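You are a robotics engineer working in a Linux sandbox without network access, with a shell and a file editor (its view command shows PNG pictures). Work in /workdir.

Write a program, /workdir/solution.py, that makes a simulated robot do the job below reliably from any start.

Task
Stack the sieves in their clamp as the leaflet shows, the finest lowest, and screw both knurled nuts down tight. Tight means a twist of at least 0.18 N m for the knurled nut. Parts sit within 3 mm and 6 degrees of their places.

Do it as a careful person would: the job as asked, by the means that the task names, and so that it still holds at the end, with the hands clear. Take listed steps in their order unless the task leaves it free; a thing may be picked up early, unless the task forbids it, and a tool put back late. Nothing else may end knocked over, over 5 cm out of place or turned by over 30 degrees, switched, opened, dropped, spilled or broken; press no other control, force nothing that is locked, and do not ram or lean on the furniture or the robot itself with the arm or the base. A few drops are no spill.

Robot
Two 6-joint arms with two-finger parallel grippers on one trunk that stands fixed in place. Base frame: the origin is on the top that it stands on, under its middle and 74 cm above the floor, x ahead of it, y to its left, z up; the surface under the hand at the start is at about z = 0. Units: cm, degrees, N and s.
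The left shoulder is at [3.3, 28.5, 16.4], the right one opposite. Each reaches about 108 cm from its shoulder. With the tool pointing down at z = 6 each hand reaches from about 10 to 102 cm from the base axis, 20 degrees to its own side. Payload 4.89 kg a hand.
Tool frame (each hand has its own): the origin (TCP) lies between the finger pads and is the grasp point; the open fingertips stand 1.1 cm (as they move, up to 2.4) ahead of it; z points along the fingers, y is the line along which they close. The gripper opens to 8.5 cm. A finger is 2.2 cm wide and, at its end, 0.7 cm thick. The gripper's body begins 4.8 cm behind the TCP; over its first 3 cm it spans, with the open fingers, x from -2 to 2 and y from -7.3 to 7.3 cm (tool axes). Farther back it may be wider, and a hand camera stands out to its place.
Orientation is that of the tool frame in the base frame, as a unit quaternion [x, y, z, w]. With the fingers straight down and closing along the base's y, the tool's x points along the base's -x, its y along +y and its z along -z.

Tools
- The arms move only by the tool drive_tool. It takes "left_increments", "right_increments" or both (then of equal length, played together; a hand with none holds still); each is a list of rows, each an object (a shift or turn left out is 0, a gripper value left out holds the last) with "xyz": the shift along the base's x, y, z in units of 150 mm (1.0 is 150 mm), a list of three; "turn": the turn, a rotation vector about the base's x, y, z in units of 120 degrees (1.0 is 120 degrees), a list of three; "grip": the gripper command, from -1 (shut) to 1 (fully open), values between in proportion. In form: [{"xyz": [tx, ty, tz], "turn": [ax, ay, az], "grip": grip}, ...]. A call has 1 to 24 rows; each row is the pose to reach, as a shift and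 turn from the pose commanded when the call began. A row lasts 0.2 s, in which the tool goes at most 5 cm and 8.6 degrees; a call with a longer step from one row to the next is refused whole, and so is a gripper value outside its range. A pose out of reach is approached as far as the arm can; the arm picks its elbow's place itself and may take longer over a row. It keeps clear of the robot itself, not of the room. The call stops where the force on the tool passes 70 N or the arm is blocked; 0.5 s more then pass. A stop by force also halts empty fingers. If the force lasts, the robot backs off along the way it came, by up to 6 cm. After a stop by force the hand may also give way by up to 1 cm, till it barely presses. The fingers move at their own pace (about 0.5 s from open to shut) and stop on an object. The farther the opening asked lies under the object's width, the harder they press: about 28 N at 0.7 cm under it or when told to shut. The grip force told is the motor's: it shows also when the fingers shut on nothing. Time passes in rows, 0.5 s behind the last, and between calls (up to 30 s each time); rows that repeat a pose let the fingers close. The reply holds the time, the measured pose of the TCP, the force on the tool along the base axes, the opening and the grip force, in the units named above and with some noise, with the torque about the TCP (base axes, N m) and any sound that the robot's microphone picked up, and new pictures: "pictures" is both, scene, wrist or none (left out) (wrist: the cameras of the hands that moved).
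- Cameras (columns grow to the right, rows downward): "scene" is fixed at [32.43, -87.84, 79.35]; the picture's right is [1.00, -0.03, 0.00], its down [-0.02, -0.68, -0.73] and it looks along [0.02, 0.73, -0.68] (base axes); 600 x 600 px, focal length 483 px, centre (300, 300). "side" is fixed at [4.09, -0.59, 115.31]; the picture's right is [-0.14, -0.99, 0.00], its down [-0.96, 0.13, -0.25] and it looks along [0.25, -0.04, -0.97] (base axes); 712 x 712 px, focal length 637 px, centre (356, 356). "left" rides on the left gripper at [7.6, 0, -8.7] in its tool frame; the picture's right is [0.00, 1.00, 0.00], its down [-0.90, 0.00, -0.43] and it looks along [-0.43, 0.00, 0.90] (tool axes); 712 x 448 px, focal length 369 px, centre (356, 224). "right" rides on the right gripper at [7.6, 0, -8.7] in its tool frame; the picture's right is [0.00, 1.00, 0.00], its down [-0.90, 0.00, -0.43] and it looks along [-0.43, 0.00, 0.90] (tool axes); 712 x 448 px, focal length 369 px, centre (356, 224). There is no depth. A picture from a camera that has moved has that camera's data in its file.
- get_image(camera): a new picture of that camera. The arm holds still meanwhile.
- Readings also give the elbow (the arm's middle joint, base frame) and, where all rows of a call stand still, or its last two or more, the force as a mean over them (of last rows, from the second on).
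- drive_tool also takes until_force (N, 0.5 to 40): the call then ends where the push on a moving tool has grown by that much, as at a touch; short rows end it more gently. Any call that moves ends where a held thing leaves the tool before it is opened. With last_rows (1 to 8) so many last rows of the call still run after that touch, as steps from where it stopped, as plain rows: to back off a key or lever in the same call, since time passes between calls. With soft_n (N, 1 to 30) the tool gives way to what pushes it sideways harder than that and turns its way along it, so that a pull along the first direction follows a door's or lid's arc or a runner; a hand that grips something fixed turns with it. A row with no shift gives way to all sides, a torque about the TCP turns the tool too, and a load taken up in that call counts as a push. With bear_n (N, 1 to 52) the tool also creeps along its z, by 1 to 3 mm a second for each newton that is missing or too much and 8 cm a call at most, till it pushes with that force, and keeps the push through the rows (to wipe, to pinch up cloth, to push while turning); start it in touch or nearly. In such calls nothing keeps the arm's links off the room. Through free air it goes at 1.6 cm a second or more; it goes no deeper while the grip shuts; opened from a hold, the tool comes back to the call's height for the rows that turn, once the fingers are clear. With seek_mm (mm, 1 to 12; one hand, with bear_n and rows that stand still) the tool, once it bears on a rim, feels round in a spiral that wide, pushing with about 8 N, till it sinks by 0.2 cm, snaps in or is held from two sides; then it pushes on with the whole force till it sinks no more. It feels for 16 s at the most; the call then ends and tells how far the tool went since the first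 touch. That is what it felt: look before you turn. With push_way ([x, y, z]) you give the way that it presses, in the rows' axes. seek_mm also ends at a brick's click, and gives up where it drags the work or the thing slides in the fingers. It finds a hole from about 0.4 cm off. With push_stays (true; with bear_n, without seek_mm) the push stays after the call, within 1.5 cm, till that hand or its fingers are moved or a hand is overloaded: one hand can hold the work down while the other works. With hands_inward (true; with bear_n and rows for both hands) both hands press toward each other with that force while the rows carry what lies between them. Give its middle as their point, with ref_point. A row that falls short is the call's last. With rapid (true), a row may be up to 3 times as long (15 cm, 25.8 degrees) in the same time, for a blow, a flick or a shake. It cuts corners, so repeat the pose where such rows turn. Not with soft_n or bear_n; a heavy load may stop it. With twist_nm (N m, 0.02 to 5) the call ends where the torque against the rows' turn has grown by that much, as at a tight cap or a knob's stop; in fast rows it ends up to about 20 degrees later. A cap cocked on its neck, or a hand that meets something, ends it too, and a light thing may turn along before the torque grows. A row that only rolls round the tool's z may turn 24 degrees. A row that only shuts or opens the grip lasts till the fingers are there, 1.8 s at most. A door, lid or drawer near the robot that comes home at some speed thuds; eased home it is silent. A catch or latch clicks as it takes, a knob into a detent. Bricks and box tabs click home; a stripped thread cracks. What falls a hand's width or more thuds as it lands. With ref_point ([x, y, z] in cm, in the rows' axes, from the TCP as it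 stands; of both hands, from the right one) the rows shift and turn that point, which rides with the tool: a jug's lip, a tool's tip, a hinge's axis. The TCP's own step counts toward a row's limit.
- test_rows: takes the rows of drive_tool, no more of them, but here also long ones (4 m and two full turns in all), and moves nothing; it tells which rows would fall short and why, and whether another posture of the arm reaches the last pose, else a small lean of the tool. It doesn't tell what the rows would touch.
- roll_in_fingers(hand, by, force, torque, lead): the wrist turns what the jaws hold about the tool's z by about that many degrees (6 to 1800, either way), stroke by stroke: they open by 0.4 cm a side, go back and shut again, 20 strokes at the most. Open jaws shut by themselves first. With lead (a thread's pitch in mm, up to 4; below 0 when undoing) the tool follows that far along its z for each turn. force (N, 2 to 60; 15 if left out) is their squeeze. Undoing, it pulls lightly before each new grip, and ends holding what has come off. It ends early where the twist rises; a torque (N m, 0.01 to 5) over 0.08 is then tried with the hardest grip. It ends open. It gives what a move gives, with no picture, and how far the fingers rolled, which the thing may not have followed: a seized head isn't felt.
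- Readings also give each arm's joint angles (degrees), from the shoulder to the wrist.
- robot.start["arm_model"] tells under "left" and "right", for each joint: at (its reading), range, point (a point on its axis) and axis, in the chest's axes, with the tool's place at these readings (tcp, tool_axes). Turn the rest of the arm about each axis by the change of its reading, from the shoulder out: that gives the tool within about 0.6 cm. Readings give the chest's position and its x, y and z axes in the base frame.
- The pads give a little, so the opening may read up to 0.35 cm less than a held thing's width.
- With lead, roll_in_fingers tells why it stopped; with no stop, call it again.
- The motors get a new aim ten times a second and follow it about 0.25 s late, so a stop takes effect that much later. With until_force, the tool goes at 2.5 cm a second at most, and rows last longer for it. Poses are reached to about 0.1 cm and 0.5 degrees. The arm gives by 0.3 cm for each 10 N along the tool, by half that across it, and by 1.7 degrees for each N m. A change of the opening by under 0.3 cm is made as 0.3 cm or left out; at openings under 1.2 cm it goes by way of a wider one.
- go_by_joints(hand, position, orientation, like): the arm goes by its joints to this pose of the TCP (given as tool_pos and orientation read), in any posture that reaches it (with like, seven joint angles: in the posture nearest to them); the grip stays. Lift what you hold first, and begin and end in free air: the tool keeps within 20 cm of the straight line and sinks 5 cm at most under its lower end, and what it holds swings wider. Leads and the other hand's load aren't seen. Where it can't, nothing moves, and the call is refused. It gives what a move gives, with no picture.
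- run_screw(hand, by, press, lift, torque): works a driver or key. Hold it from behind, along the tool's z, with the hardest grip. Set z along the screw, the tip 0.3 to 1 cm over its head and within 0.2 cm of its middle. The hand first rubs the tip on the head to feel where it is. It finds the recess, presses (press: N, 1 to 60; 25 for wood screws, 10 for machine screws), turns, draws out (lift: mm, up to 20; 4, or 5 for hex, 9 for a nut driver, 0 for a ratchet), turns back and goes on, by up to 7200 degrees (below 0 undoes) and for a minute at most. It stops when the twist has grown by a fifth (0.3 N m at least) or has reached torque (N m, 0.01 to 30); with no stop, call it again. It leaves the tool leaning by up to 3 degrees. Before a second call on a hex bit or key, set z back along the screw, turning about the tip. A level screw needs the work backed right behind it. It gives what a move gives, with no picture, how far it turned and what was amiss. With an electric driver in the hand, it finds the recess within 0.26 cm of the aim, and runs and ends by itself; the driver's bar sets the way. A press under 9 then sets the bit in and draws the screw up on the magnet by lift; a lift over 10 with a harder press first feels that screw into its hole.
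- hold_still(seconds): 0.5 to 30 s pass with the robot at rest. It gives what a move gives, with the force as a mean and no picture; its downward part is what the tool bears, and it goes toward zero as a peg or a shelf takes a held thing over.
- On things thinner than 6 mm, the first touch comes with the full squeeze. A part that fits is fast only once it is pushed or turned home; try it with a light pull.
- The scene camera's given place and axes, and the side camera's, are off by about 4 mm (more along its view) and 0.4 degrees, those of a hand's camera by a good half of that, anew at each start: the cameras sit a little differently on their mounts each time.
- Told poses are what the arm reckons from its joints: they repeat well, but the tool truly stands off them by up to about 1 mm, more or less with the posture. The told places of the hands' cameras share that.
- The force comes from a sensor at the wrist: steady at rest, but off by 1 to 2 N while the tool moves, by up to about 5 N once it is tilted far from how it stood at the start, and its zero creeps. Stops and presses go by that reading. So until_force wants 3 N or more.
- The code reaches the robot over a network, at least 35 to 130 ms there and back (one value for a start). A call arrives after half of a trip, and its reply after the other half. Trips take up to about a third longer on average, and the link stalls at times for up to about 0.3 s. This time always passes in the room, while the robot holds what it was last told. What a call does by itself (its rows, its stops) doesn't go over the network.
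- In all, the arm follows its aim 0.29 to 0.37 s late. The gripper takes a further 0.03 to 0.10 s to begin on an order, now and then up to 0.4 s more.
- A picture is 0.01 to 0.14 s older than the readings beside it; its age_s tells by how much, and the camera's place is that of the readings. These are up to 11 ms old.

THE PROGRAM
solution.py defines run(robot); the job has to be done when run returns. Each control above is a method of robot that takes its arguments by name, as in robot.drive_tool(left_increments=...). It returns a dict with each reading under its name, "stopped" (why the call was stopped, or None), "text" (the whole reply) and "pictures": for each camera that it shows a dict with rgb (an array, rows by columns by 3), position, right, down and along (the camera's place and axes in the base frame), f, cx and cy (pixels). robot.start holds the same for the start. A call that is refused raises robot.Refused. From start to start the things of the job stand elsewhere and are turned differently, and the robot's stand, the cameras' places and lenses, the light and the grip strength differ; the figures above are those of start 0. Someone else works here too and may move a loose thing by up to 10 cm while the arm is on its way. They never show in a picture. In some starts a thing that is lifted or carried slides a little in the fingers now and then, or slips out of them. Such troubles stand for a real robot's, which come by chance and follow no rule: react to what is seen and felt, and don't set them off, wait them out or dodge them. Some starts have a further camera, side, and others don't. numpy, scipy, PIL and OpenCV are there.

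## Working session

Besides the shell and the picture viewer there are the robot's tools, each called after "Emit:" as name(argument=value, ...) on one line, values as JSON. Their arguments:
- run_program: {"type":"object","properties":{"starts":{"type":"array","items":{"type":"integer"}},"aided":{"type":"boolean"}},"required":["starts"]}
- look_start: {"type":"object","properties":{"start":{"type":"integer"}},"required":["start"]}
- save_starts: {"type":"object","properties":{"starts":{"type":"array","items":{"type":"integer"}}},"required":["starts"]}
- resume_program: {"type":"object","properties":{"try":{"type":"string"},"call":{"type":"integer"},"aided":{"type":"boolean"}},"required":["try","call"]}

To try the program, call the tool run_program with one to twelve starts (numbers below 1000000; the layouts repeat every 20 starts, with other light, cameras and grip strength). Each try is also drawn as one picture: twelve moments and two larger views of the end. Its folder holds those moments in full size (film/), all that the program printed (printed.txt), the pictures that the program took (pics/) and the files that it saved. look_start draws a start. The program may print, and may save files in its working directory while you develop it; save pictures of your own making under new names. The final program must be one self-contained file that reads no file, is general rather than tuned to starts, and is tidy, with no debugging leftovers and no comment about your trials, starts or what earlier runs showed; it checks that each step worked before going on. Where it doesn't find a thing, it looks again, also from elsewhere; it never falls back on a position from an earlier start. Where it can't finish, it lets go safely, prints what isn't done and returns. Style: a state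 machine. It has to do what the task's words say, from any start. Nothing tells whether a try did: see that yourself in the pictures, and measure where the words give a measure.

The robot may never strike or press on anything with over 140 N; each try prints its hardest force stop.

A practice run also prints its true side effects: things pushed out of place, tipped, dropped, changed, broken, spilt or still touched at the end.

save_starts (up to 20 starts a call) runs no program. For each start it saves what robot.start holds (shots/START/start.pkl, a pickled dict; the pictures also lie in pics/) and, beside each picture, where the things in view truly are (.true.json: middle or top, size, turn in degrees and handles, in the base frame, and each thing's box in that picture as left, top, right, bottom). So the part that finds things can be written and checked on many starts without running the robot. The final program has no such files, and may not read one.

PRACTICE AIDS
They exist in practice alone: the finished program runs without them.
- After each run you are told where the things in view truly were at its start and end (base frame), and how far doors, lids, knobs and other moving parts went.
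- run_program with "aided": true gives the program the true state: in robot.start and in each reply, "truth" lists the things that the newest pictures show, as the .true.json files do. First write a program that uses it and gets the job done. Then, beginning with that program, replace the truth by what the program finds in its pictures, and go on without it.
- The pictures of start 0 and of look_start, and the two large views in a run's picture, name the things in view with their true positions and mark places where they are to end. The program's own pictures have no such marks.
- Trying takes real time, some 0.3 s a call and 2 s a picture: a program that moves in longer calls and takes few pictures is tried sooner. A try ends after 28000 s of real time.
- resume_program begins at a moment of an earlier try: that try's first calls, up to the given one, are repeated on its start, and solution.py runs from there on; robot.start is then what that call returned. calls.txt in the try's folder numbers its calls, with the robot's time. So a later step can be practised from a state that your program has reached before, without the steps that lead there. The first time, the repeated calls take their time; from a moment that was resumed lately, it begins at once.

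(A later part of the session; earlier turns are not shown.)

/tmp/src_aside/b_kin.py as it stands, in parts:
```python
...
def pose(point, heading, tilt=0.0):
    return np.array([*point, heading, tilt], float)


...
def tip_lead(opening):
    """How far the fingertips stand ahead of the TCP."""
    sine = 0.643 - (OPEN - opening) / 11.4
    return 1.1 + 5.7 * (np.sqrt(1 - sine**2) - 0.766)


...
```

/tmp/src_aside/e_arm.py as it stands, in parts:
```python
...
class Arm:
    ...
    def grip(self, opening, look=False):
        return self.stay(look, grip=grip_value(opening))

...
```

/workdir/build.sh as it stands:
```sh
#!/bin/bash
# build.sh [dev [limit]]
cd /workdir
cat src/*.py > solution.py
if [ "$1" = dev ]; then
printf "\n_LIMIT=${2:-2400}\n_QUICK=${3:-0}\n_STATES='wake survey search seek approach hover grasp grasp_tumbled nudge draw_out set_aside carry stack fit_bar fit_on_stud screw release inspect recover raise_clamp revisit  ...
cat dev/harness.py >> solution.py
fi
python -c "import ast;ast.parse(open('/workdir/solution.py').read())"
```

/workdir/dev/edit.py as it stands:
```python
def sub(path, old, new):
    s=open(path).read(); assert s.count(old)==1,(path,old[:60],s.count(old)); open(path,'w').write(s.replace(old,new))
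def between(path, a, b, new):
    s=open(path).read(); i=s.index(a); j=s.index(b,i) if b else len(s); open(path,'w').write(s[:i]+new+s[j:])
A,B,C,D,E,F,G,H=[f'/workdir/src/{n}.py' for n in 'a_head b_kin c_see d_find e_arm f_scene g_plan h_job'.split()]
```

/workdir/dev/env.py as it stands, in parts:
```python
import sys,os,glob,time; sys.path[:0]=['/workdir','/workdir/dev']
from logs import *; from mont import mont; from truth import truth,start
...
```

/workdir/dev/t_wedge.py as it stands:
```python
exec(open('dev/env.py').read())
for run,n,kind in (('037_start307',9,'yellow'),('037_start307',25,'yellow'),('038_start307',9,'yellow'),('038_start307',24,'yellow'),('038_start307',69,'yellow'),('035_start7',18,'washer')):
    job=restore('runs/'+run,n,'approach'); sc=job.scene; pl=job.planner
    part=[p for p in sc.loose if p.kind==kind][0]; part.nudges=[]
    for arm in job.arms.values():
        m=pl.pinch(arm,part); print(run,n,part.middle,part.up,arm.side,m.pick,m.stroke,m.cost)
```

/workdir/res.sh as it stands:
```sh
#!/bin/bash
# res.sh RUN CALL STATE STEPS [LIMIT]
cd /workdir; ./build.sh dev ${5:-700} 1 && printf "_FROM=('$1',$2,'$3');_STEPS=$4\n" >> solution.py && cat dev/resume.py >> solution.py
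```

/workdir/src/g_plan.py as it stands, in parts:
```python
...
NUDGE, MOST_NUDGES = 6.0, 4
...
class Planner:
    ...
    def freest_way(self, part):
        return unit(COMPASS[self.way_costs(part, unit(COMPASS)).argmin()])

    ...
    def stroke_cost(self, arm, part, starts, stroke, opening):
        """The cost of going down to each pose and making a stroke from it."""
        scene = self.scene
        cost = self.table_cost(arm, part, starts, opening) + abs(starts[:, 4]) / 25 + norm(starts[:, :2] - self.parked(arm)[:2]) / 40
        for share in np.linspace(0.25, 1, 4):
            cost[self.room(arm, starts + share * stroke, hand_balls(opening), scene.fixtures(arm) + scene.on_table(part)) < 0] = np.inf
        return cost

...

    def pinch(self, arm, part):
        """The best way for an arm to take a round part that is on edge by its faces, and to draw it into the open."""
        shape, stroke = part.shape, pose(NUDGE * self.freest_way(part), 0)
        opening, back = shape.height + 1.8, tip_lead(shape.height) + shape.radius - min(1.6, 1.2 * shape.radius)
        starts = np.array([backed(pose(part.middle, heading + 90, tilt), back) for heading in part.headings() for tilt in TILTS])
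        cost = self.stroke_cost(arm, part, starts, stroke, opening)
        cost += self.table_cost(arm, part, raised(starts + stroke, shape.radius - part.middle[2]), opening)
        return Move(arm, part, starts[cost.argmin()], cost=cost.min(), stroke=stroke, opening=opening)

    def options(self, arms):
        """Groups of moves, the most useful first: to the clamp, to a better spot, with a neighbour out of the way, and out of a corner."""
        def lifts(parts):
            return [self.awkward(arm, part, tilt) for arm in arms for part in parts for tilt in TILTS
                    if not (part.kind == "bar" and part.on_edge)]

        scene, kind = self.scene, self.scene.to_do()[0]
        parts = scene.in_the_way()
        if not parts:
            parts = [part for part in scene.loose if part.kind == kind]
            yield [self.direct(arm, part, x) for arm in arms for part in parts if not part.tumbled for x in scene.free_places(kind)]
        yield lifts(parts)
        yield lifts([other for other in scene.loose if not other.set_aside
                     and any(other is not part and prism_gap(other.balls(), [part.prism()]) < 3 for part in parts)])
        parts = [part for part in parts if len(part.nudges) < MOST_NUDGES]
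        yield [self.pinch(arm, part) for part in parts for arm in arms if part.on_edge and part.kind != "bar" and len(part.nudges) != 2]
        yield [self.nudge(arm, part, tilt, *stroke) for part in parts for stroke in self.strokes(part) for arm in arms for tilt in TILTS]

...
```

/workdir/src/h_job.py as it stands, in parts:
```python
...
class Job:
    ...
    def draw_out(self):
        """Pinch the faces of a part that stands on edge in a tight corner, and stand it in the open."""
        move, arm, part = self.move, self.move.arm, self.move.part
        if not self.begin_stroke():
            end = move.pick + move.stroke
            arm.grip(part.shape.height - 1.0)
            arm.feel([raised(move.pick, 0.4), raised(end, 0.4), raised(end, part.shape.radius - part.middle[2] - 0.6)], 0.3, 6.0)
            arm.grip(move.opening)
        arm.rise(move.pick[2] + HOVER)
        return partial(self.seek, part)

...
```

```bash
cd /workdir && python - <<'EOF'
import os
os.chdir('/workdir/dev')
exec(open('edit.py').read())
sub(G,'''    def pinch(self, arm, part):
        """The best way for an arm to take a round part that is on edge by its faces, and to draw it into the open."""
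        shape, stroke = part.shape, pose(NUDGE * self.freest_way(part), 0)
        opening, back = shape.height + 1.8, tip_lead(shape.height) + shape.radius - min(1.6, 1.2 * shape.radius)
''','''    def pinch(self, arm, part, depth):
        """The best way for an arm to take a round part that is on edge so deeply by its faces, and to draw it into the open."""
        shape, stroke = part.shape, pose(NUDGE * self.freest_way(part), 0)
        opening, back = shape.height + 1.5, tip_lead(shape.height) + shape.radius - depth
''')
sub(G,'''        cost = self.stroke_cost(arm, part, starts, stroke, opening)
''','''        cost = self.stroke_cost(arm, part, starts, stroke, opening) - 3 * depth
''')
sub(G,'''        yield [self.pinch(arm, part) for part in parts for arm in arms if part.on_edge and part.kind != "bar" and len(part.nudges) != 2]
''','''        yield [self.pinch(arm, part, depth) for part in parts for arm in arms for depth in (1.5, 1.1, 0.8)
               if part.on_edge and part.kind != "bar" and len(part.nudges) != 2]
''')
sub(H,'arm.grip(part.shape.height - 1.0)','arm.grip(0.0)')
EOF
sed -i 's/m=pl.pinch(arm,part);/m=min((pl.pinch(arm,part,d) for d in (1.5,1.1,.8)),key=lambda m:m.cost);/' dev/t_wedge.py; python dev/t_wedge.py | cut -c1-200; ./res.sh 027_start307 143 seek 1 900
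```

```text
037_start307 9 [ 30.37 -14.81   4.88] [-0.71 -0.65 -0.26] right [ 32.85 -17.55   6.6  -47.81 -65.  ] [5.64 2.05 0.   0.   0.  ] 2.063472843400711
037_start307 9 [ 30.37 -14.81   4.88] [-0.71 -0.65 -0.26] left [ 30.37 -14.81   8.55 -47.81   0.  ] [5.64 2.05 0.   0.   0.  ] inf
037_start307 25 [ 30.17 -14.84   4.79] [0.67 0.7  0.25] right [ 32.82 -17.41   6.51 315.88 -65.  ] [5.64 2.05 0.   0.   0.  ] 1.8768856338096642
037_start307 25 [ 30.17 -14.84   4.79] [0.67 0.7  0.25] left [ 30.17 -14.84   8.47 135.88   0.  ] [5.64 2.05 0.   0.   0.  ] inf
038_start307 9 [ 30.2 -14.9   4.8] [0.69 0.69 0.22] right [ 32.82 -17.51   6.53 315.02 -65.  ] [5.64 2.05 0.   0.   0.  ] 1.9201738927869152
038_start307 9 [ 30.2 -14.9   4.8] [0.69 0.69 0.22] left [ 30.2  -14.9    8.48 135.02   0.  ] [5.64 2.05 0.   0.   0.  ] inf
038_start307 24 [ 31.22 -13.9    4.67] [ 0.57  0.82 -0.01] right [ 33.35 -15.39   7.27 325.13 -45.  ] [5.8  1.55 0.   0.   0.  ] -0.5719161333073964
038_start307 24 [ 31.22 -13.9    4.67] [ 0.57  0.82 -0.01] left [ 33.14 -15.24   8.01 325.13 -35.  ] [5.8  1.55 0.   0.   0.  ] 1.256186678917676
038_start307 69 [ 30.67 -14.82   4.73] [0.55 0.72 0.42] right [ 33.07 -16.64   6.84 322.64 -55.  ] [5.64 2.05 0.   0.   0.  ] 0.08360430452979645
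038_start307 69 [ 30.67 -14.82   4.73] [0.55 0.72 0.42] left [ 30.67 -14.82   8.41 142.64   0.  ] [5.64 2.05 0.   0.   0.  ] inf
035_start7 18 [33.07 -4.63  1.09] [-0.56  0.83  0.01] right [ 34.36  -3.75   3.32 394.3  -35.  ] [4.91 3.44 0.   0.   0.  ] 1.7906365908221649
035_start7 18 [33.07 -4.63  1.09] [-0.56  0.83  0.01] left [ 34.36  -3.75   3.32 394.3  -35.  ] [4.91 3.44 0.   0.   0.  ] 2.1677092340733295
```

Emit:
resume_program(try="027_start307", call=143)

```text
start 307: the program ran to its end; ended at 382 s after 50 calls; force stops 0; side effects: none; picture: runs/039_start307/film.png
truly, at the start (base frame, cm): sieve clamp middle [27.4, -9.9, 11.9], turned -80.0 degrees; collecting pan middle [15.3, 1.8, 1.3], turned -64.0 degrees; purple sieve middle [40.2, -36.7, 1.3], turned -120.0 degrees; blue sieve middle [33.1, 25.3, 1.3], turned -79.0 degrees; teal sieve middle [31.9, -48.6, 1.3], turned -94.0 degrees; green sieve middle [24.6, 7.8, 1.3], turned -102.0 degrees; yellow sieve middle [17.7, -25.6, 1.3], turned -51.0 degrees; orange sieve middle [32.7, 14.7, 1.3], turned -81.0 degrees; red sieve middle [28.0, -38.0, 1.3], turned -67.0 degrees; sieve lid middle [23.7, 22.4, 1.2], turned -85.0 degrees; clamp bar middle [43.5, 14.0, 0.7], turned -110.0 degrees; thick washer middle [37.2, -0.6, 0.5], turned -105.0 degrees; thick washer middle [33.6, -26.7, 0.5], turned -83.0 degrees; knurled nut middle [45.9, -25.8, 0.8], turned -171.0 degrees; knurled nut middle [38.8, -25.4, 0.8], turned 172.0 degrees; leaflet middle [63.0, 1.9, 13.3], turned -98.0 degrees
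truly, at the end (base frame, cm): sieve clamp middle [27.4, -9.9, 11.9], turned -80.0 degrees; collecting pan middle [27.4, -9.8, 3.2], turned 29.0 degrees; purple sieve middle [27.4, -9.8, 5.2], turned -79.0 degrees; blue sieve middle [27.4, -9.8, 7.2], turned -81.0 degrees; teal sieve middle [27.4, -9.8, 9.2], turned -81.0 degrees; green sieve middle [27.4, -9.8, 11.2], turned -81.0 degrees; yellow sieve middle [27.4, -9.8, 13.2], turned -79.0 degrees; orange sieve middle [32.7, 14.7, 1.3], turned -81.0 degrees; red sieve middle [28.0, -38.0, 1.3], turned -67.0 degrees; sieve lid middle [23.7, 22.4, 1.2], turned -85.0 degrees; clamp bar middle [43.5, 14.0, 0.7], turned -110.0 degrees; thick washer middle [37.2, -0.6, 0.5], turned -105.0 degrees; thick washer middle [33.6, -26.7, 0.5], turned -83.0 degrees; knurled nut middle [45.9, -25.8, 0.8], turned -171.0 degrees; knurled nut middle [38.8, -25.4, 0.8], turned 172.0 degrees; leaflet middle [63.0, 1.9, 13.3], turned -98.0 degrees
171 MB real 105 s, sim 382 s, 50 calls
```

```bash
cd /workdir && cut -c1-170 runs/039_start307/trace.txt | head -70; cat runs/039_start307/printed.txt
```

```text
[0 0s] SEEK yellow 
[2 266s]    strays [array([ 29.6, -14.6])]
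[9 276s]    lay yellow [ 31.36 -13.73   5.15] a61.4 lean98.9 v1.00 f0.50 -> [ 31.36 -13.73   5.15] up [-0.64 -0.75 -0.16] tumbled True
[9 276s] APPROACH yellow 
[9 276s] DRAW_OUT yellow 
[19 318s] SEEK yellow 
[21 321s]    strays [array([ 38.2, -11.2])]
[27 330s]    lay yellow [ 37.8 -11.4  -0. ] a60.0 lean0.4 v1.00 f0.81 -> [ 37.81 -11.39   0.  ] up [0. 0. 1.] tumbled False
[27 330s] APPROACH yellow 
[27 330s] HOVER yellow 
[31 348s] HOVER yellow 
[34 355s] HOVER yellow 
[36 357s] GRASP yellow left pick [ 37.77 -11.42   2.99  95.     0.  ] place 0.0 49.770605440262514 part [ 37.77 -11.42   0.  ] 235.0
[41 366s] CARRY yellow 
[43 369s]    measure [-0.05  0.    3.03] tilt -0.2 a 144.0
[43 369s]    refit_clamp 0.03 [27.3  -9.83 -0.  ] a-80.4 lean0.1 v0.79 f0.89
[43 369s] STACK yellow 
[44 372s]    measure [-0.06  0.01  3.03] tilt -0.2 a 144.0
[44 372s]    rim [0.06 0.02]
[47 378s]    measure [-0.05  0.    3.03] tilt -0.2 a 144.0
[47 378s]    underside yellow -0.01 at [27.3  -9.89 14.92 45.9  -0.19] stop True
[47 378s] RELEASE yellow 
[48 379s] INSPECT yellow 
[49 381s]    part_at_seat yellow [ 0.07  0.04 -0.06] lean0.6 f0.92
171 MB real 105 s, sim 382 s, 50 calls
```

```bash
cd /workdir && sed -n 1,84p src/c_see.py; sed -n 252,276p src/c_see.py; sed -n 305,403p src/c_see.py
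```

```text
# ---------------------------------------------------------------- pictures and outlines

ANY, DARK, VIVID = range(3)  # what lies on the inner side of an edge
FAINT = 1.5  # grey levels a pixel; a weaker edge does not count


@dataclass(frozen=True)
class Camera:
    """A hand camera's place and axes in the tool frame, and the colour that the table has for it."""
    place: np.ndarray
    axes: np.ndarray
    table: np.ndarray
    matched: float = 0.0  # how well its picture of the fingers bore this out


NOMINAL = Camera(np.array([7.58, 0.0, -8.72]), Rotation.from_euler("zy", [90, -25.5], degrees=True).as_matrix(),
                 np.full(3, 150.0))


class View:
    """A hand camera's picture, placed by the tool's pose."""

    def __init__(self, picture, camera, tcp, tool, opening):
        self.rgb = np.asarray(picture["rgb"], np.float32)
        self.f, self.centre = picture["f"], np.array([picture["cx"], picture["cy"]]) - 0.5
        self.camera, self.tcp, self.tool, self.opening = camera, tcp, tool, opening
        self.eye, self.axes = tcp + tool @ camera.place, tool @ camera.axes

    def project(self, points):
        seen = (points - self.eye) @ self.axes
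        return self.centre + self.f * seen[..., :2] / np.maximum(seen[..., 2:], 0.5)

    def on_level(self, pixels, z):
        """Where the rays of these pixels meet a height."""
        rays = np.concatenate([(pixels - self.centre) / self.f, np.ones_like(pixels[..., :1])], -1) @ self.axes.T
        return self.eye + rays * (z - self.eye[2]) / np.minimum(rays[..., 2:], -0.05)

    @cached_property
    def open_to_view(self):
        """1 where the fingers hide nothing."""
        mask = np.zeros(self.rgb.shape[:2], np.float32)
        mask[3:-3, 3:-3] = 1
        y, z = self.opening / 2, tip_lead(self.opening)
        pad = [(1.2, y - 0.05, z + 0.1), (1.2, y + 0.85, z + 0.1), (1.2, y - 0.05, z - 3.9), (1.2, y + 1.7, z - 3.9)]
        links = [(1.5, y, z - 3.3), (1.5, y + 1.8, z - 3.0), (1.6, y + 4.2, z - 4.5), (1.6, y, z - 6), (1.6, y + 4.2, z - 6)]
        for corners, side in itertools.product((pad, links), (1, -1)):
            box = np.array([(sx * x, side * y, z) for x, y, z in corners for sx in (1, -1)])
            hull = cv2.convexHull(self.project(self.tcp + box @ self.tool.T).astype(np.float32))
            cv2.fillConvexPoly(mask, np.round(hull).astype(np.int32), 0)
        return mask

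    def table_colour(self):
        """The commonest bright colour in the part of the table that the robot works on."""
        rows, columns = np.mgrid[4:self.rgb.shape[0]:6, 4:self.rgb.shape[1]:6]
        spots = self.on_level(np.stack([columns, rows], -1).astype(float), 0)
        inside = (self.open_to_view[rows, columns] > 0) & (abs(spots[..., 0] - 28) < 18) & (abs(spots[..., 1]) < 58)
        colours = self.rgb[rows, columns][inside] + 1
        warmth = colours[:, 0] / colours[:, 2]
        return np.median(colours[(warmth >= np.quantile(warmth, 0.4)) & (warmth <= np.quantile(warmth, 0.8))], 0)

    @cached_property
    def balanced(self):
        """The picture in units of the table's colour."""
        image = cv2.GaussianBlur(self.rgb, (0, 0), 0.7) / self.camera.table.astype(np.float32)
        coarse = image[::6, ::6].reshape(-1, 3)
        table = coarse[(np.ptp(coarse, axis=1) < 0.06 * coarse.mean(1)) & (coarse.mean(1) > 0.5)]
        return image / np.float32(np.median(table) if len(table) > 200 else 1)

    @cached_property
    def chroma(self):
        """Two colour coordinates; the table's are zero."""
        r, g, b = cv2.split(self.balanced)
        return np.dstack([r - g, (r + g - 2 * b) / 3**0.5])

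    @cached_property
    def tint(self):
        """The chroma in a form that shade does not change."""
        return self.chroma / (self.balanced.sum(-1, keepdims=True) + 0.15)

    def hiding(self, *bodies):
        """The view's mask with the convex hulls of further sets of points blanked."""
        mask = self.open_to_view.copy()
        for points in bodies:
            hull = cv2.convexHull(np.clip(self.project(points), -9999, 9999).astype(np.float32))

def fingers_outline(eye):
    """Both open fingers, measured from the camera's nominal place."""
    place, flip = NOMINAL.place, np.array([1, -1, 1])
    return np.vstack([line(a - place, b - place, count, inside) for a, b, count, inside in FINGER_EDGES]
                     + [line(b * flip - place, a * flip - place, count, inside) for a, b, count, inside in FINGER_EDGES])


def fitted_camera(picture, table):
    """The camera's mount as the open fingers in its picture show it."""
    view = View(picture, NOMINAL, np.zeros(3), np.eye(3), OPEN)
    frame = np.pad(np.ones(np.array(view.rgb.shape[:2]) - 6, np.float32), 3)
    shifts = grid(0.8, 0.1)[:, None] + np.arange(-0.6, 0.7, 0.2)[:, None] * UP
    origin, axes = best_shift(view, fingers_outline, NOMINAL.place, np.eye(3), shifts.reshape(-1, 3), mask=frame)
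    fit = refine(view, fingers_outline, origin, axes, (0.5, 0.5, 0.5, 0.25, 0.25, 0.25), (5, 3, 2, 1.5), frame)
    return Camera(NOMINAL.place + (NOMINAL.place - fit.origin) @ fit.axes, fit.axes.T @ NOMINAL.axes, table, fit.found)


def grid(reach, step):
    """Level shifts up to a reach, the shortest first."""
    line_up = np.arange(-round(reach / step), round(reach / step) + 1) * step
    shifts = np.array([(x, y, 0.0) for x in line_up for y in line_up])
    return shifts[np.argsort(norm(shifts), kind="stable")][:(norm(shifts) <= reach + step / 2).sum()]



def washer_outline(eye):
    shape = SHAPES["washer"]
    return np.vstack([can(shape.radius, 0.1, shape.height, eye, DARK), arc(HOLE, shape.height, eye * 99, count=16)])


def nut_outline(eye):
    shape = SHAPES["nut"]
    return np.vstack([can(shape.radius, COLLAR, shape.height, eye, VIVID), arc(HOLE - 0.03, shape.height, count=16)])


def bar_outline(eye):
    """The top face; a hole counts for more, the more squarely it is seen."""
    shape = SHAPES["bar"]
    holes = [arc(HOLE + 0.02, shape.height, centre=(x, 0), count=int(40 * (eye[2] / norm(eye - (x, 0, 0))) ** 2) + 4) for x in (SPAN, -SPAN)]
    return np.vstack([rectangle((BAR_HALF, shape.radius), shape.height, 70), *holes])


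def edgewise_outline(eye):
    """The upper face of a bar that stands on its edge."""
    return rectangle((BAR_HALF, TUMBLED["bar"].radius), TUMBLED["bar"].height, 70)


OUTLINES = {**{name: sieve_outline for name in SIEVES}, "pan": pan_outline, "lid": lid_outline,
            "washer": washer_outline, "nut": nut_outline, "bar": bar_outline}


def tumbled_outline(walls, eye):
    """A round part from any side: the edges of its walls, less those that it hides itself."""
    rows = np.vstack([arc(radius, z, count=int(6 + 14 * radius)) for radius, *ends in walls for z in ends]
                     + [flanks(radius, low, high, eye, int(2 + 3 * (high - low))) for radius, low, high in walls if low < high])
    rays = eye - rows[:, :3]
    sight = rows[:, None, :3] + np.arange(0.1, 6, 0.14)[:, None] * (rays / norm(rays)[:, None])[:, None]
    r, z = norm(sight[..., :2]), sight[..., 2]
    solid = sum((r < radius - 0.02 * np.sign(b - a)) * (np.sign(z - a) - np.sign(z - b)) for radius, a, b in walls)
    return rows[(solid <= 0).all(1)]


def depth_below(shape, up):
    """How far a part with its axis this way reaches under its origin."""
    return max((radius * norm(up[:2]) - z * up[2] for radius, *ends in shape.walls for z in ends), default=0.0)


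def resting(shape, spot, up):
    """The origin of a part that rests on a spot with its axis this way."""
    return at_height(spot - up * shape.height / 2, spot[2] + depth_below(shape, up))


def ring_outline(eye):
    return np.vstack([can(RING, BASE_TOP, RING_TOP, eye, DARK, count=72),
                      arc(BORE, RING_TOP, eye, True, DARK, hollow=True), arc(BORE, BASE_TOP, eye, False, DARK, hollow=True)])


def stud_outline(eye, x):
    return np.vstack([arc(STUD, STUD_TOP - 0.1, eye, False, centre=(x, 0), count=24),
                      flanks(STUD, SHOULDER + 0.3, STUD_TOP - 0.2, eye, 10, centre=(x, 0))])


def tip_outline(eye):
    """The end face of a stud, darker than the thread under it."""
    return np.vstack([arc(STUD + 0.015, 0, eye, True, DARK, count=28), arc(STUD + 0.015, 0, eye, False, count=20)])


def clamp_outline(eye, stack_top=0.0, barred=False):
    """The clamp without what the stack and the bar hide of it."""
    parts = [ring_outline(eye), rectangle(BASE_HALF, BASE_TOP, 90)]
    for x in (SPAN, -SPAN):
        parts += [flanks(POST, BASE_TOP + 1, SHOULDER - 0.3, eye, 14, centre=(x, 0))] + [stud_outline(eye, x)] * (not barred)
    outline, bar = np.vstack(parts), SHAPES["bar"]
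    screens = FAR_AWAY + [prism((0, 0), stack_top, CUP.radius, bottom=RING_TOP)] * (stack_top > RING_TOP)
    screens += [prism((0, 0), SHOULDER + bar.height, half=(BAR_HALF, bar.radius), bottom=SHOULDER)] * barred
    sight = np.linspace(outline[:, :3], eye, 60, axis=1)[:, 1:]
    outline = outline[prism_gap(np.pad(sight, ((0, 0), (0, 0), (0, 1))), screens) > 0.05]
    return np.vstack([outline] + [rectangle((BAR_HALF, bar.radius), SHOULDER + bar.height, 70)] * barred)


def tipped(lean):
    """The clamp's origin and axes, tipped over a long edge toward its y, in the frame in which it stood."""
    axes, edge = leaned(np.eye(3), -lean, 0), np.array([0, BASE_HALF[1], BASE_TOP * (lean > 90)])
    return np.array([0, edge[1] + edge[2], 0]) - axes @ edge, axes


def fallen_posts(heights):
    """Points of a fallen clamp's posts, in the frame in which it stood."""
    origin, axes = tipped(LYING)
    return origin + np.array([(x, 0, z) for x in (SPAN, -SPAN) for z in heights]) @ axes.T


def fallen_outline(eye):
    """A fallen clamp in the frame in which it stood: its posts, and the face of its base that shows best."""
    def own(eye):
        side = posed(lambda _: rectangle((BASE_HALF[0], 0.76), 0, 50), np.array([0, -BASE_HALF[1], 1.04]), leaned(np.eye(3), 90, 0))
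        posts = [flanks(radius, low, high, eye, count, centre=(x, 0)) for x in (SPAN, -SPAN)
                 for radius, low, high, count in ((POST, 5, SHOULDER - 0.3, 18), (STUD, SHOULDER + 0.3, STUD_TOP - 0.2, 5))]
        return np.vstack([rectangle(BASE_HALF, BASE_TOP, 40) if eye[2] > 14 else side(eye), *posts])

    return posed(own, *tipped(LYING))(eye)
```

```bash
cd /workdir && cat src/d_find.py
```

```text
# ---------------------------------------------------------------- finding things

HUES = {"red": 27, "orange": 52, "nut": 74, "yellow": 82, "green": 173, "teal": -136, "blue": -104, "purple": -73}
GREY_HUE = -105  # of bare metal, against the table's colour
STUFF = {**{kind: kind for kind in HUES}, "pan": "grey", "lid": "grey", "washer": "dark"}
POSTURES = [leaned(level_axes(angle), 0, lean)  # in which a fallen part may lie
            for lean, count in ((0, 1), (25, 6), (55, 8), (90, 10), (125, 6), (155, 5), (180, 1))
            for angle in np.arange(count) * 360 / count]
FLOORS = np.array([0, BASE_TOP])  # and what it may lie on: the table or the clamp's base
BENCH = (np.array([-4.0, -72.0]), np.array([59.0, 60.0]))  # where loose parts can lie
ROLLING_GROUND = (np.array([8.0, -71.0]), np.array([76.0, 55.0]))  # and where the hands can fetch one that has fallen
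LABEL_HALF, LABEL_SPAN = 28, (1.15, 2.0)  # degrees round the wall, heights on it
LEAFLET_HALF, LEAFLET_DEPTH = 21.0, 19.3
CELL = 0.2


def layer(view, name):
    """How much each pixel is of a colour, is bare metal, is dark metal, or is bright."""
    if name == "light":
        return np.log(view.balanced.mean(-1) + 0.05)
    if name == "dark":
        return np.clip((-0.45 - layer(view, "light")) / 0.3, 0, 1) * layer(view, "grey")
    hue = HUES.get(name, GREY_HUE)
    along, aside = (view.tint @ unit(np.float32(angle))[:2] for angle in (hue, hue + 90))
    if name == "grey":
        return np.clip((along - 0.015) / 0.025, 0, 1) * (norm(view.tint) < 0.12)
    least = 0.11 if name in ("blue", "purple", "teal") else 0.06
    return np.clip((along - least) / 0.05, 0, 1) * np.clip(3 - abs(aside) / (0.085 * abs(along) + 0.003), 0, 1)


class Plan:
    """A view laid flat on a patch of the table, for averaging its layers over rings round each place."""

    def __init__(self, view, low, high):
        self.view = view
        x, y = np.meshgrid(*(np.arange(a - 4.4, b + 4.4, CELL) for a, b in zip(low, high)), indexing="ij")
        self.places = np.dstack([x, y, 0 * x])
        self.inside = (x >= low[0]) & (x <= high[0]) & (y >= low[1]) & (y <= high[1])
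        self.levels, self.layers = {}, {}

    def mean(self, name, z, inner, outer):
        if name not in self.layers:
            self.layers[name] = layer(self.view, name).astype(np.float32)
        if z not in self.levels:
            self.levels[z] = self.view.project(self.places + z * UP).astype(np.float32)
        shown = cv2.remap(self.view.open_to_view, self.levels[z], None, cv2.INTER_NEAREST)
        values = cv2.remap(self.layers[name], self.levels[z], None, cv2.INTER_LINEAR) * shown
        steps = np.arange(-round(outer / CELL), round(outer / CELL) + 1) * CELL
        radius = np.hypot(steps, steps[:, None])
        ring = ((radius >= inner) & (radius <= outer)).astype(np.float32)
        total, share = (cv2.filter2D(image, -1, ring / ring.sum()) for image in (values, shown))
        return np.where(share > 0.5, total / np.maximum(share, 0.5), np.nan)

    def likeness(self, kind):
        """From 0 to 1, how much each place looks like this kind of thing."""
        mean = self.mean
        if kind in SIEVES:
            tests = [mean(kind, 2.6, 2.45, 2.75), 1.5 * (1 - mean(kind, 2.6, 3.4, 4.2))]
        elif kind == "nut":
            tests = [mean(kind, 1.6, 0.6, 1.3), 1.6 - 2 * mean(kind, 1.6, 2.0, 2.7)]
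        elif kind == "washer":
            tests = [(mean("light", 1.0, 1.7, 2.2) - mean("light", 1.0, 0.5, 1.0)) / 0.8, 1.5 * (1 - mean("grey", 1.0, 1.7, 2.5))]
        elif kind == "lid":
            tests = [(mean("light", 1.0, 1.8, 2.6) - mean("light", 2.6, 0, 0.9)) / 0.6, mean("grey", 1.0, 1.5, 2.6),
                     1.5 * (1 - mean("grey", 1.0, 3.5, 4.3))]
        elif kind == "pan":
            tests = [mean("grey", 2.6, 0, 2.0), mean("grey", 2.6, 2.2, 2.7), 1.5 * (1 - mean("grey", 2.6, 3.4, 4.2)),
                     2 + (mean("light", 2.6, 0, 0.9) - mean("light", 2.6, 1.8, 2.7)) / 0.35]
        elif kind == "hole":
            tests = [(mean("light", 1.4, 0.7, 1.1) - mean("light", 1.4, 0, 0.3)) / 0.9, mean("grey", 1.4, 0.7, 1.1)]
        else:
            ring = mean("light", 2.6, 2.55, 3.0)
            tests = [(mean("light", 1.6, 0.5, 1.8) - ring) / 0.8, (mean("light", 1.6, 3.7, 4.4) - ring) / 0.8,
                     1.5 * mean("grey", 1.6, 3.7, 4.4)]
        return np.clip(np.nan_to_num(np.minimum.reduce(tests)), 0, 1) * self.inside + 0.01 * np.nan_to_num(tests[0])

    def peaks(self, score, least, apart, count):
        peaks = []
        while len(peaks) < count and score.max() > least:
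            row, column = np.unravel_index(score.argmax(), score.shape)
            peaks.append((self.places[row, column], min(score.max(), 1.0)))
            cv2.circle(score, (int(column), int(row)), int(apart / CELL), 0, -1)
        return peaks

    def seeds(self, kind, count):
        """The likeliest places, well apart, each with its likeness."""
        return self.peaks(self.likeness(kind), 0.42, 4.5 if kind in STACK else 2.3, count)

    def heaps(self, kind):
        """The places with a patch of this kind's colour and about its size, whatever its shape."""
        radius, z = SHAPES[kind].radius, SHAPES[kind].height / 2
        score = self.mean(STUFF[kind], z, 0, 1.05 * radius) - self.mean(STUFF[kind], z, 1.25 * radius, 1.55 * radius)
        return [place for place, _ in self.peaks(np.nan_to_num(score) * self.inside, 0.2, 2 * radius, 12)]


def strip_seeds(view, strips, count):
    """The likeliest places and angles of a thing with grey strips along its y that have bare table beside them."""
    grey = layer(view, "grey").astype(np.float32) * view.open_to_view
    places = np.dstack(np.meshgrid(np.arange(0, BENCH[1][0], 0.8), np.arange(-50, 50, 0.8), [0])).reshape(-1, 1, 3)
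    seeds = []
    for angle in np.arange(0.0, 360, 4):
        on, left, right = (sample(grey, view.project(places + (strips + [x, 0, 0]) @ level_axes(angle).T)).mean(1)
                           for x in (0, 1.8, -1.8))
        score = on - np.maximum(left, right)
        seeds.append((places[score.argmax(), 0], angle, score.max()))
    return sorted((seed for seed in seeds if seed[2] > 0.5), key=lambda seed: -seed[2])[:count]


def fit_on_table(view, shape, origin, angle, reach, turns=(0.0,)):
    origin, axes = best_shift(view, shape, origin, level_axes(angle), grid(reach, 0.15 if reach < 1.3 else 0.25), turns)
    return refine(view, shape, origin, axes, (0.5, 0.5, 0, 0, 0, 3 * (len(turns) > 1)), (3, 2, 1.5))


def sightings(view, plan, kind):
    """Things of this kind standing on the table in a view, as pairs of fit and merit."""
    if kind == "bar":
        holes = plan.seeds("hole", 14)
        tries = [(fit_on_table(view, bar_outline, (a + b) / 2, bearing(b - a), 0.3, (-1, 0, 1)), min(p, q))
                 for (a, p), (b, q) in itertools.combinations(holes, 2) if abs(norm(a - b) - 2 * SPAN) < 0.6]
    elif kind == "clamp":
        rings = [(fit_on_table(view, ring_outline, seed, 0.0, 0.6), like) for seed, like in plan.seeds("ring", 2)]
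        tries = [(fit_on_table(view, clamp_outline, ring.origin, 0.0, 0.1, np.arange(0, 180, 1.5)), like)
                 for ring, like in rings if ring.found > 0.5]
    elif kind == "fallen":
        tries = [(fit_on_table(view, fallen_outline, seed, angle, 3.5, (-2, -1, 0, 1, 2)), like)
                 for seed, angle, like in strip_seeds(view, fallen_posts(np.linspace(7, 19, 5)), 2)]
    elif kind == "edgewise":
        strip = np.linspace(-7, 7, 8)[:, None] * unit(90.0) + TUMBLED["bar"].height * UP
        tries = [(fit_on_table(view, edgewise_outline, seed, angle + 90, 2.5, (-2, -1, 0, 1, 2)), like)
                 for seed, angle, like in strip_seeds(view, strip, 3)]
    else:
        tries = [(fit_on_table(view, OUTLINES[kind], seed, 0.0, 1.8 if kind in STACK else 0.9), like)
                 for seed, like in plan.seeds(kind, 2 if kind in SIEVES else 4)]
    return [(fit, like * fit.found * fit.in_view) for fit, like in tries if fit.found > 0.42 and fit.in_view > 0.5]


def surroundings(view, middle, radius):
    """1 in the part of the picture round a place."""
    return view.open_to_view - view.hiding(middle + radius * unit(np.arange(0.0, 360, 15)) @ view.axes.T)


def overlap(view, kind, fit, stuff):
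    """How well a round part's silhouette and the patch of its colour cover each other."""
    def hull(radius, *heights):
        return fit.origin + np.vstack([radius * unit(np.arange(0.0, 360, 15)) + z * UP for z in heights]) @ fit.axes.T

    shape = SHAPES[kind]
    body = view.open_to_view - view.hiding(*(hull(*wall) for wall in shape.walls))
    if kind in SIEVES and dot(view.eye - fit.origin, fit.axes[:, 2]) > shape.height:
        body *= np.maximum(*(view.hiding(hull(BORE, z)) for z in shape.walls[-1][1:]))
    patch = stuff * surroundings(view, fit.origin + fit.axes[:, 2] * shape.height / 2, 1.5 * shape.radius)
    return (body * stuff).sum() / (np.maximum(body, patch).sum() + 1)


def posture_fits(view, kind, spot, stuff):
    """A round part near a spot, fitted from each posture in which it may lie."""
    shape = SHAPES[kind]
    outline, spread = partial(tumbled_outline, shape.walls), (0.15 * shape.radius,) * 3 + (10, 10, 0)
    reaches = shape.radius * view.f / norm(view.eye - spot) * np.array([0.14, 0.1, 0.07, 0.05])
    heaps = Plan(view, spot[:2] - 2 - shape.radius, spot[:2] + 2 + shape.radius).heaps(kind)
    for heap in sorted(heaps, key=lambda heap: norm(heap - spot))[:1]:
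        pixel = view.project(heap + shape.height / 2 * UP)
        for _ in range(3):
            patch = cv2.moments(stuff * surroundings(view, view.on_level(pixel, shape.radius), 1.25 * shape.radius))
            pixel = np.array([patch["m10"], patch["m01"]]) / (patch["m00"] + 1e-6)
        for axes, floor in itertools.product(POSTURES, FLOORS):
            up = axes[:, 2]
            middle = view.on_level(pixel, floor + depth_below(shape, up) + up[2] * shape.height / 2)
            start = best_shift(view, outline, resting(shape, at_height(middle, floor), up), axes, shape.radius * grid(0.28, 0.07))
            fit = refine(view, outline, *start, spread, reaches)
            yield refine(view, outline, fit.origin, fit.axes, spread, (3, 2))


def posture(views, kind, spot):
    """How a round part lies near a spot: the fit on which two close views agree best, or None."""
    def merit(view, fit):
        fit = refine(view, outline, fit.origin, fit.axes, (0.05, 0.05, 0.05, 1, 1, 0), (2, 1.5))
        return (fit.found + overlap(view, kind, fit, stuff[view])) * min(fit.in_view + 0.3, 1) / 2

    def agreed(fit, order, reaches):
        for reach, view in itertools.product(reaches, order):
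            fit = refine(view, outline, fit.origin, fit.axes, (0.1, 0.1, 0.1, 3, 3, 0), (reach,))
        afloat = abs(fit.origin[2] - depth_below(shape, fit.axes[:, 2]) - FLOORS).min()
        return np.mean([merit(view, fit) for view in views]) - 0.25 * np.clip(afloat - 0.15, 0, 0.4), fit

    def nudged(fit, view, about_x, about_y):
        axes = leaned(fit.axes, about_x, about_y)
        origin = fit.origin + (fit.axes - axes)[:, 2] * shape.height / 2
        return Fit(*best_shift(view, outline, origin, axes, shape.radius * grid(0.15, 0.03) @ view.axes.T))

    shape, orders = SHAPES[kind], list(itertools.permutations(views, 2))
    outline, stuff = partial(tumbled_outline, shape.walls), {view: layer(view, STUFF[kind]).astype(np.float32) for view in views}
    rated = [agreed(fit, (second, first), (8, 6, 4, 3, 2)) for first, second in orders
             for fit in sorted(posture_fits(first, kind, spot, stuff[first]), key=partial(merit, first))[-12:]]
    for _ in range(2):
        rated += [agreed(nudged(fit, order[1], *turn), order, (4, 3, 2)) for _, fit in sorted(rated, key=lambda pair: -pair[0])[:2]
                  for order in orders for turn in itertools.product((-10, 0, 10), repeat=2)]
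    return max([(0.44, None), *rated], key=lambda pair: pair[0])[1]


def label_bearing(view, origin, axes):
    """Which way a sieve's label faces, about its own axis, or None where the view does not show it."""
    angles = np.arange(0.0, 360)
    wall = CUP.radius * unit(angles)[:, None] + np.linspace(*LABEL_SPAN, 7)[:, None] * UP
    pixels = view.project(origin + wall @ axes.T)
    sight = (view.eye - origin) @ axes - wall[:, 0]
    shown = (dot(sight, unit(angles)) > 0.14 * norm(sight)) & (sample(view.open_to_view, pixels).min(1) > 0.99)
    white = np.log(np.sort(sample(view.balanced, pixels).min(-1), 1)[:, 3:].mean(1) + 0.1)

    def mean(first, last):
        turns = [np.roll(np.where(shown, white, np.nan), -i) for i in range(first, last + 1)]
        return np.mean(turns, 0)

    rise = np.nan_to_num(np.minimum(mean(1, 2) - mean(-2, -1), 1.3 * (mean(1, 12) - mean(-8, -1))))
    fall = np.nan_to_num(np.minimum(mean(-2, -1) - mean(1, 2), 1.3 * (mean(-12, -1) - mean(1, 8))))
    sharp = np.nan_to_num(abs(mean(1, 1) - mean(-1, -1)))
    ends = np.roll(rise * (1 + sharp), LABEL_HALF) + np.roll(fall * (1 + sharp), -LABEL_HALF)
    return angles[ends.argmax()] if ends.max() > 0.24 else None


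def leaflet_prisms(views):
    """The leaflet, a sloping sheet behind the parts, as a flight of steps."""
    x, y = np.meshgrid(np.arange(34, 74, 0.5), np.arange(-70, 60, 0.5), indexing="ij")
    places, votes, shown = np.dstack([x, y, np.full_like(x, 0.5)]), 0, 0
    for view in views:
        pixels = view.project(places)
        mask = sample(view.open_to_view, pixels)
        votes = votes + mask * np.clip(norm(sample(cv2.blur(view.tint, (3, 3)), pixels)) / 0.008 - 2.4, -1, 1)
        shown = shown + mask
    paper = (votes / (shown + 0.3)).astype(np.float32)
    near = np.dstack(np.meshgrid(np.arange(-16, 16.1, 0.5), np.arange(-28, 28.1, 0.5), [0], indexing="ij"))
    best = (-np.inf, None, None)
    for angle in np.arange(-24.0, 25, 1.5):
        deep, wide = dot(near, unit(angle)), abs(dot(near, unit(angle + 90)))
        pattern = np.where((deep > 0) & (wide < LEAFLET_HALF), 1, -1) * (abs(deep) < 4) * (wide < LEAFLET_HALF + 4)
        score = cv2.filter2D(paper, -1, pattern.astype(np.float32), borderType=cv2.BORDER_CONSTANT)
        if score.max() > best[0]:
            best = (score.max(), places[np.unravel_index(score.argmax(), score.shape)], angle)
    _, foot, angle = best
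    steps = (0, 0.6, 1.2, 1.9, 2.6, 3.3, 4, 5, 6.5, 9, 12, 15.3)
    return [prism(foot + unit(angle) * (a + LEAFLET_DEPTH) / 2, 0.8 + 1.73 * b, 0, ((LEAFLET_DEPTH - a) / 2, LEAFLET_HALF + 0.7), angle)
            for a, b in zip(steps, steps[1:])]
```

```bash
cd /workdir && rm -rf src_v5c && cp -r src src_v5c && ./build.sh && python dev/names.py && grep -n -i "harness\|pickle\|open(\|truth\|start [0-9]\|_LIMIT" solution.py; tail -4 solution.py; cp solution.py solution_v5c.py
```

```text
undefined {}
unused []
attrs ['Refused', 'T', 'all', 'append', 'argmax', 'argmin', 'as_matrix', 'as_rotvec', 'astype', 'clear', 'copy', 'count', 'fromkeys', 'get', 'join', 'max', 'min', 'pop', 'reduce', 'remove', 'reshape', 'solve', 'sort', 'start', 'sum', 'tolist', 'values']
longest line 144 lines 2224


def run(robot):
    Job(robot).run()
```

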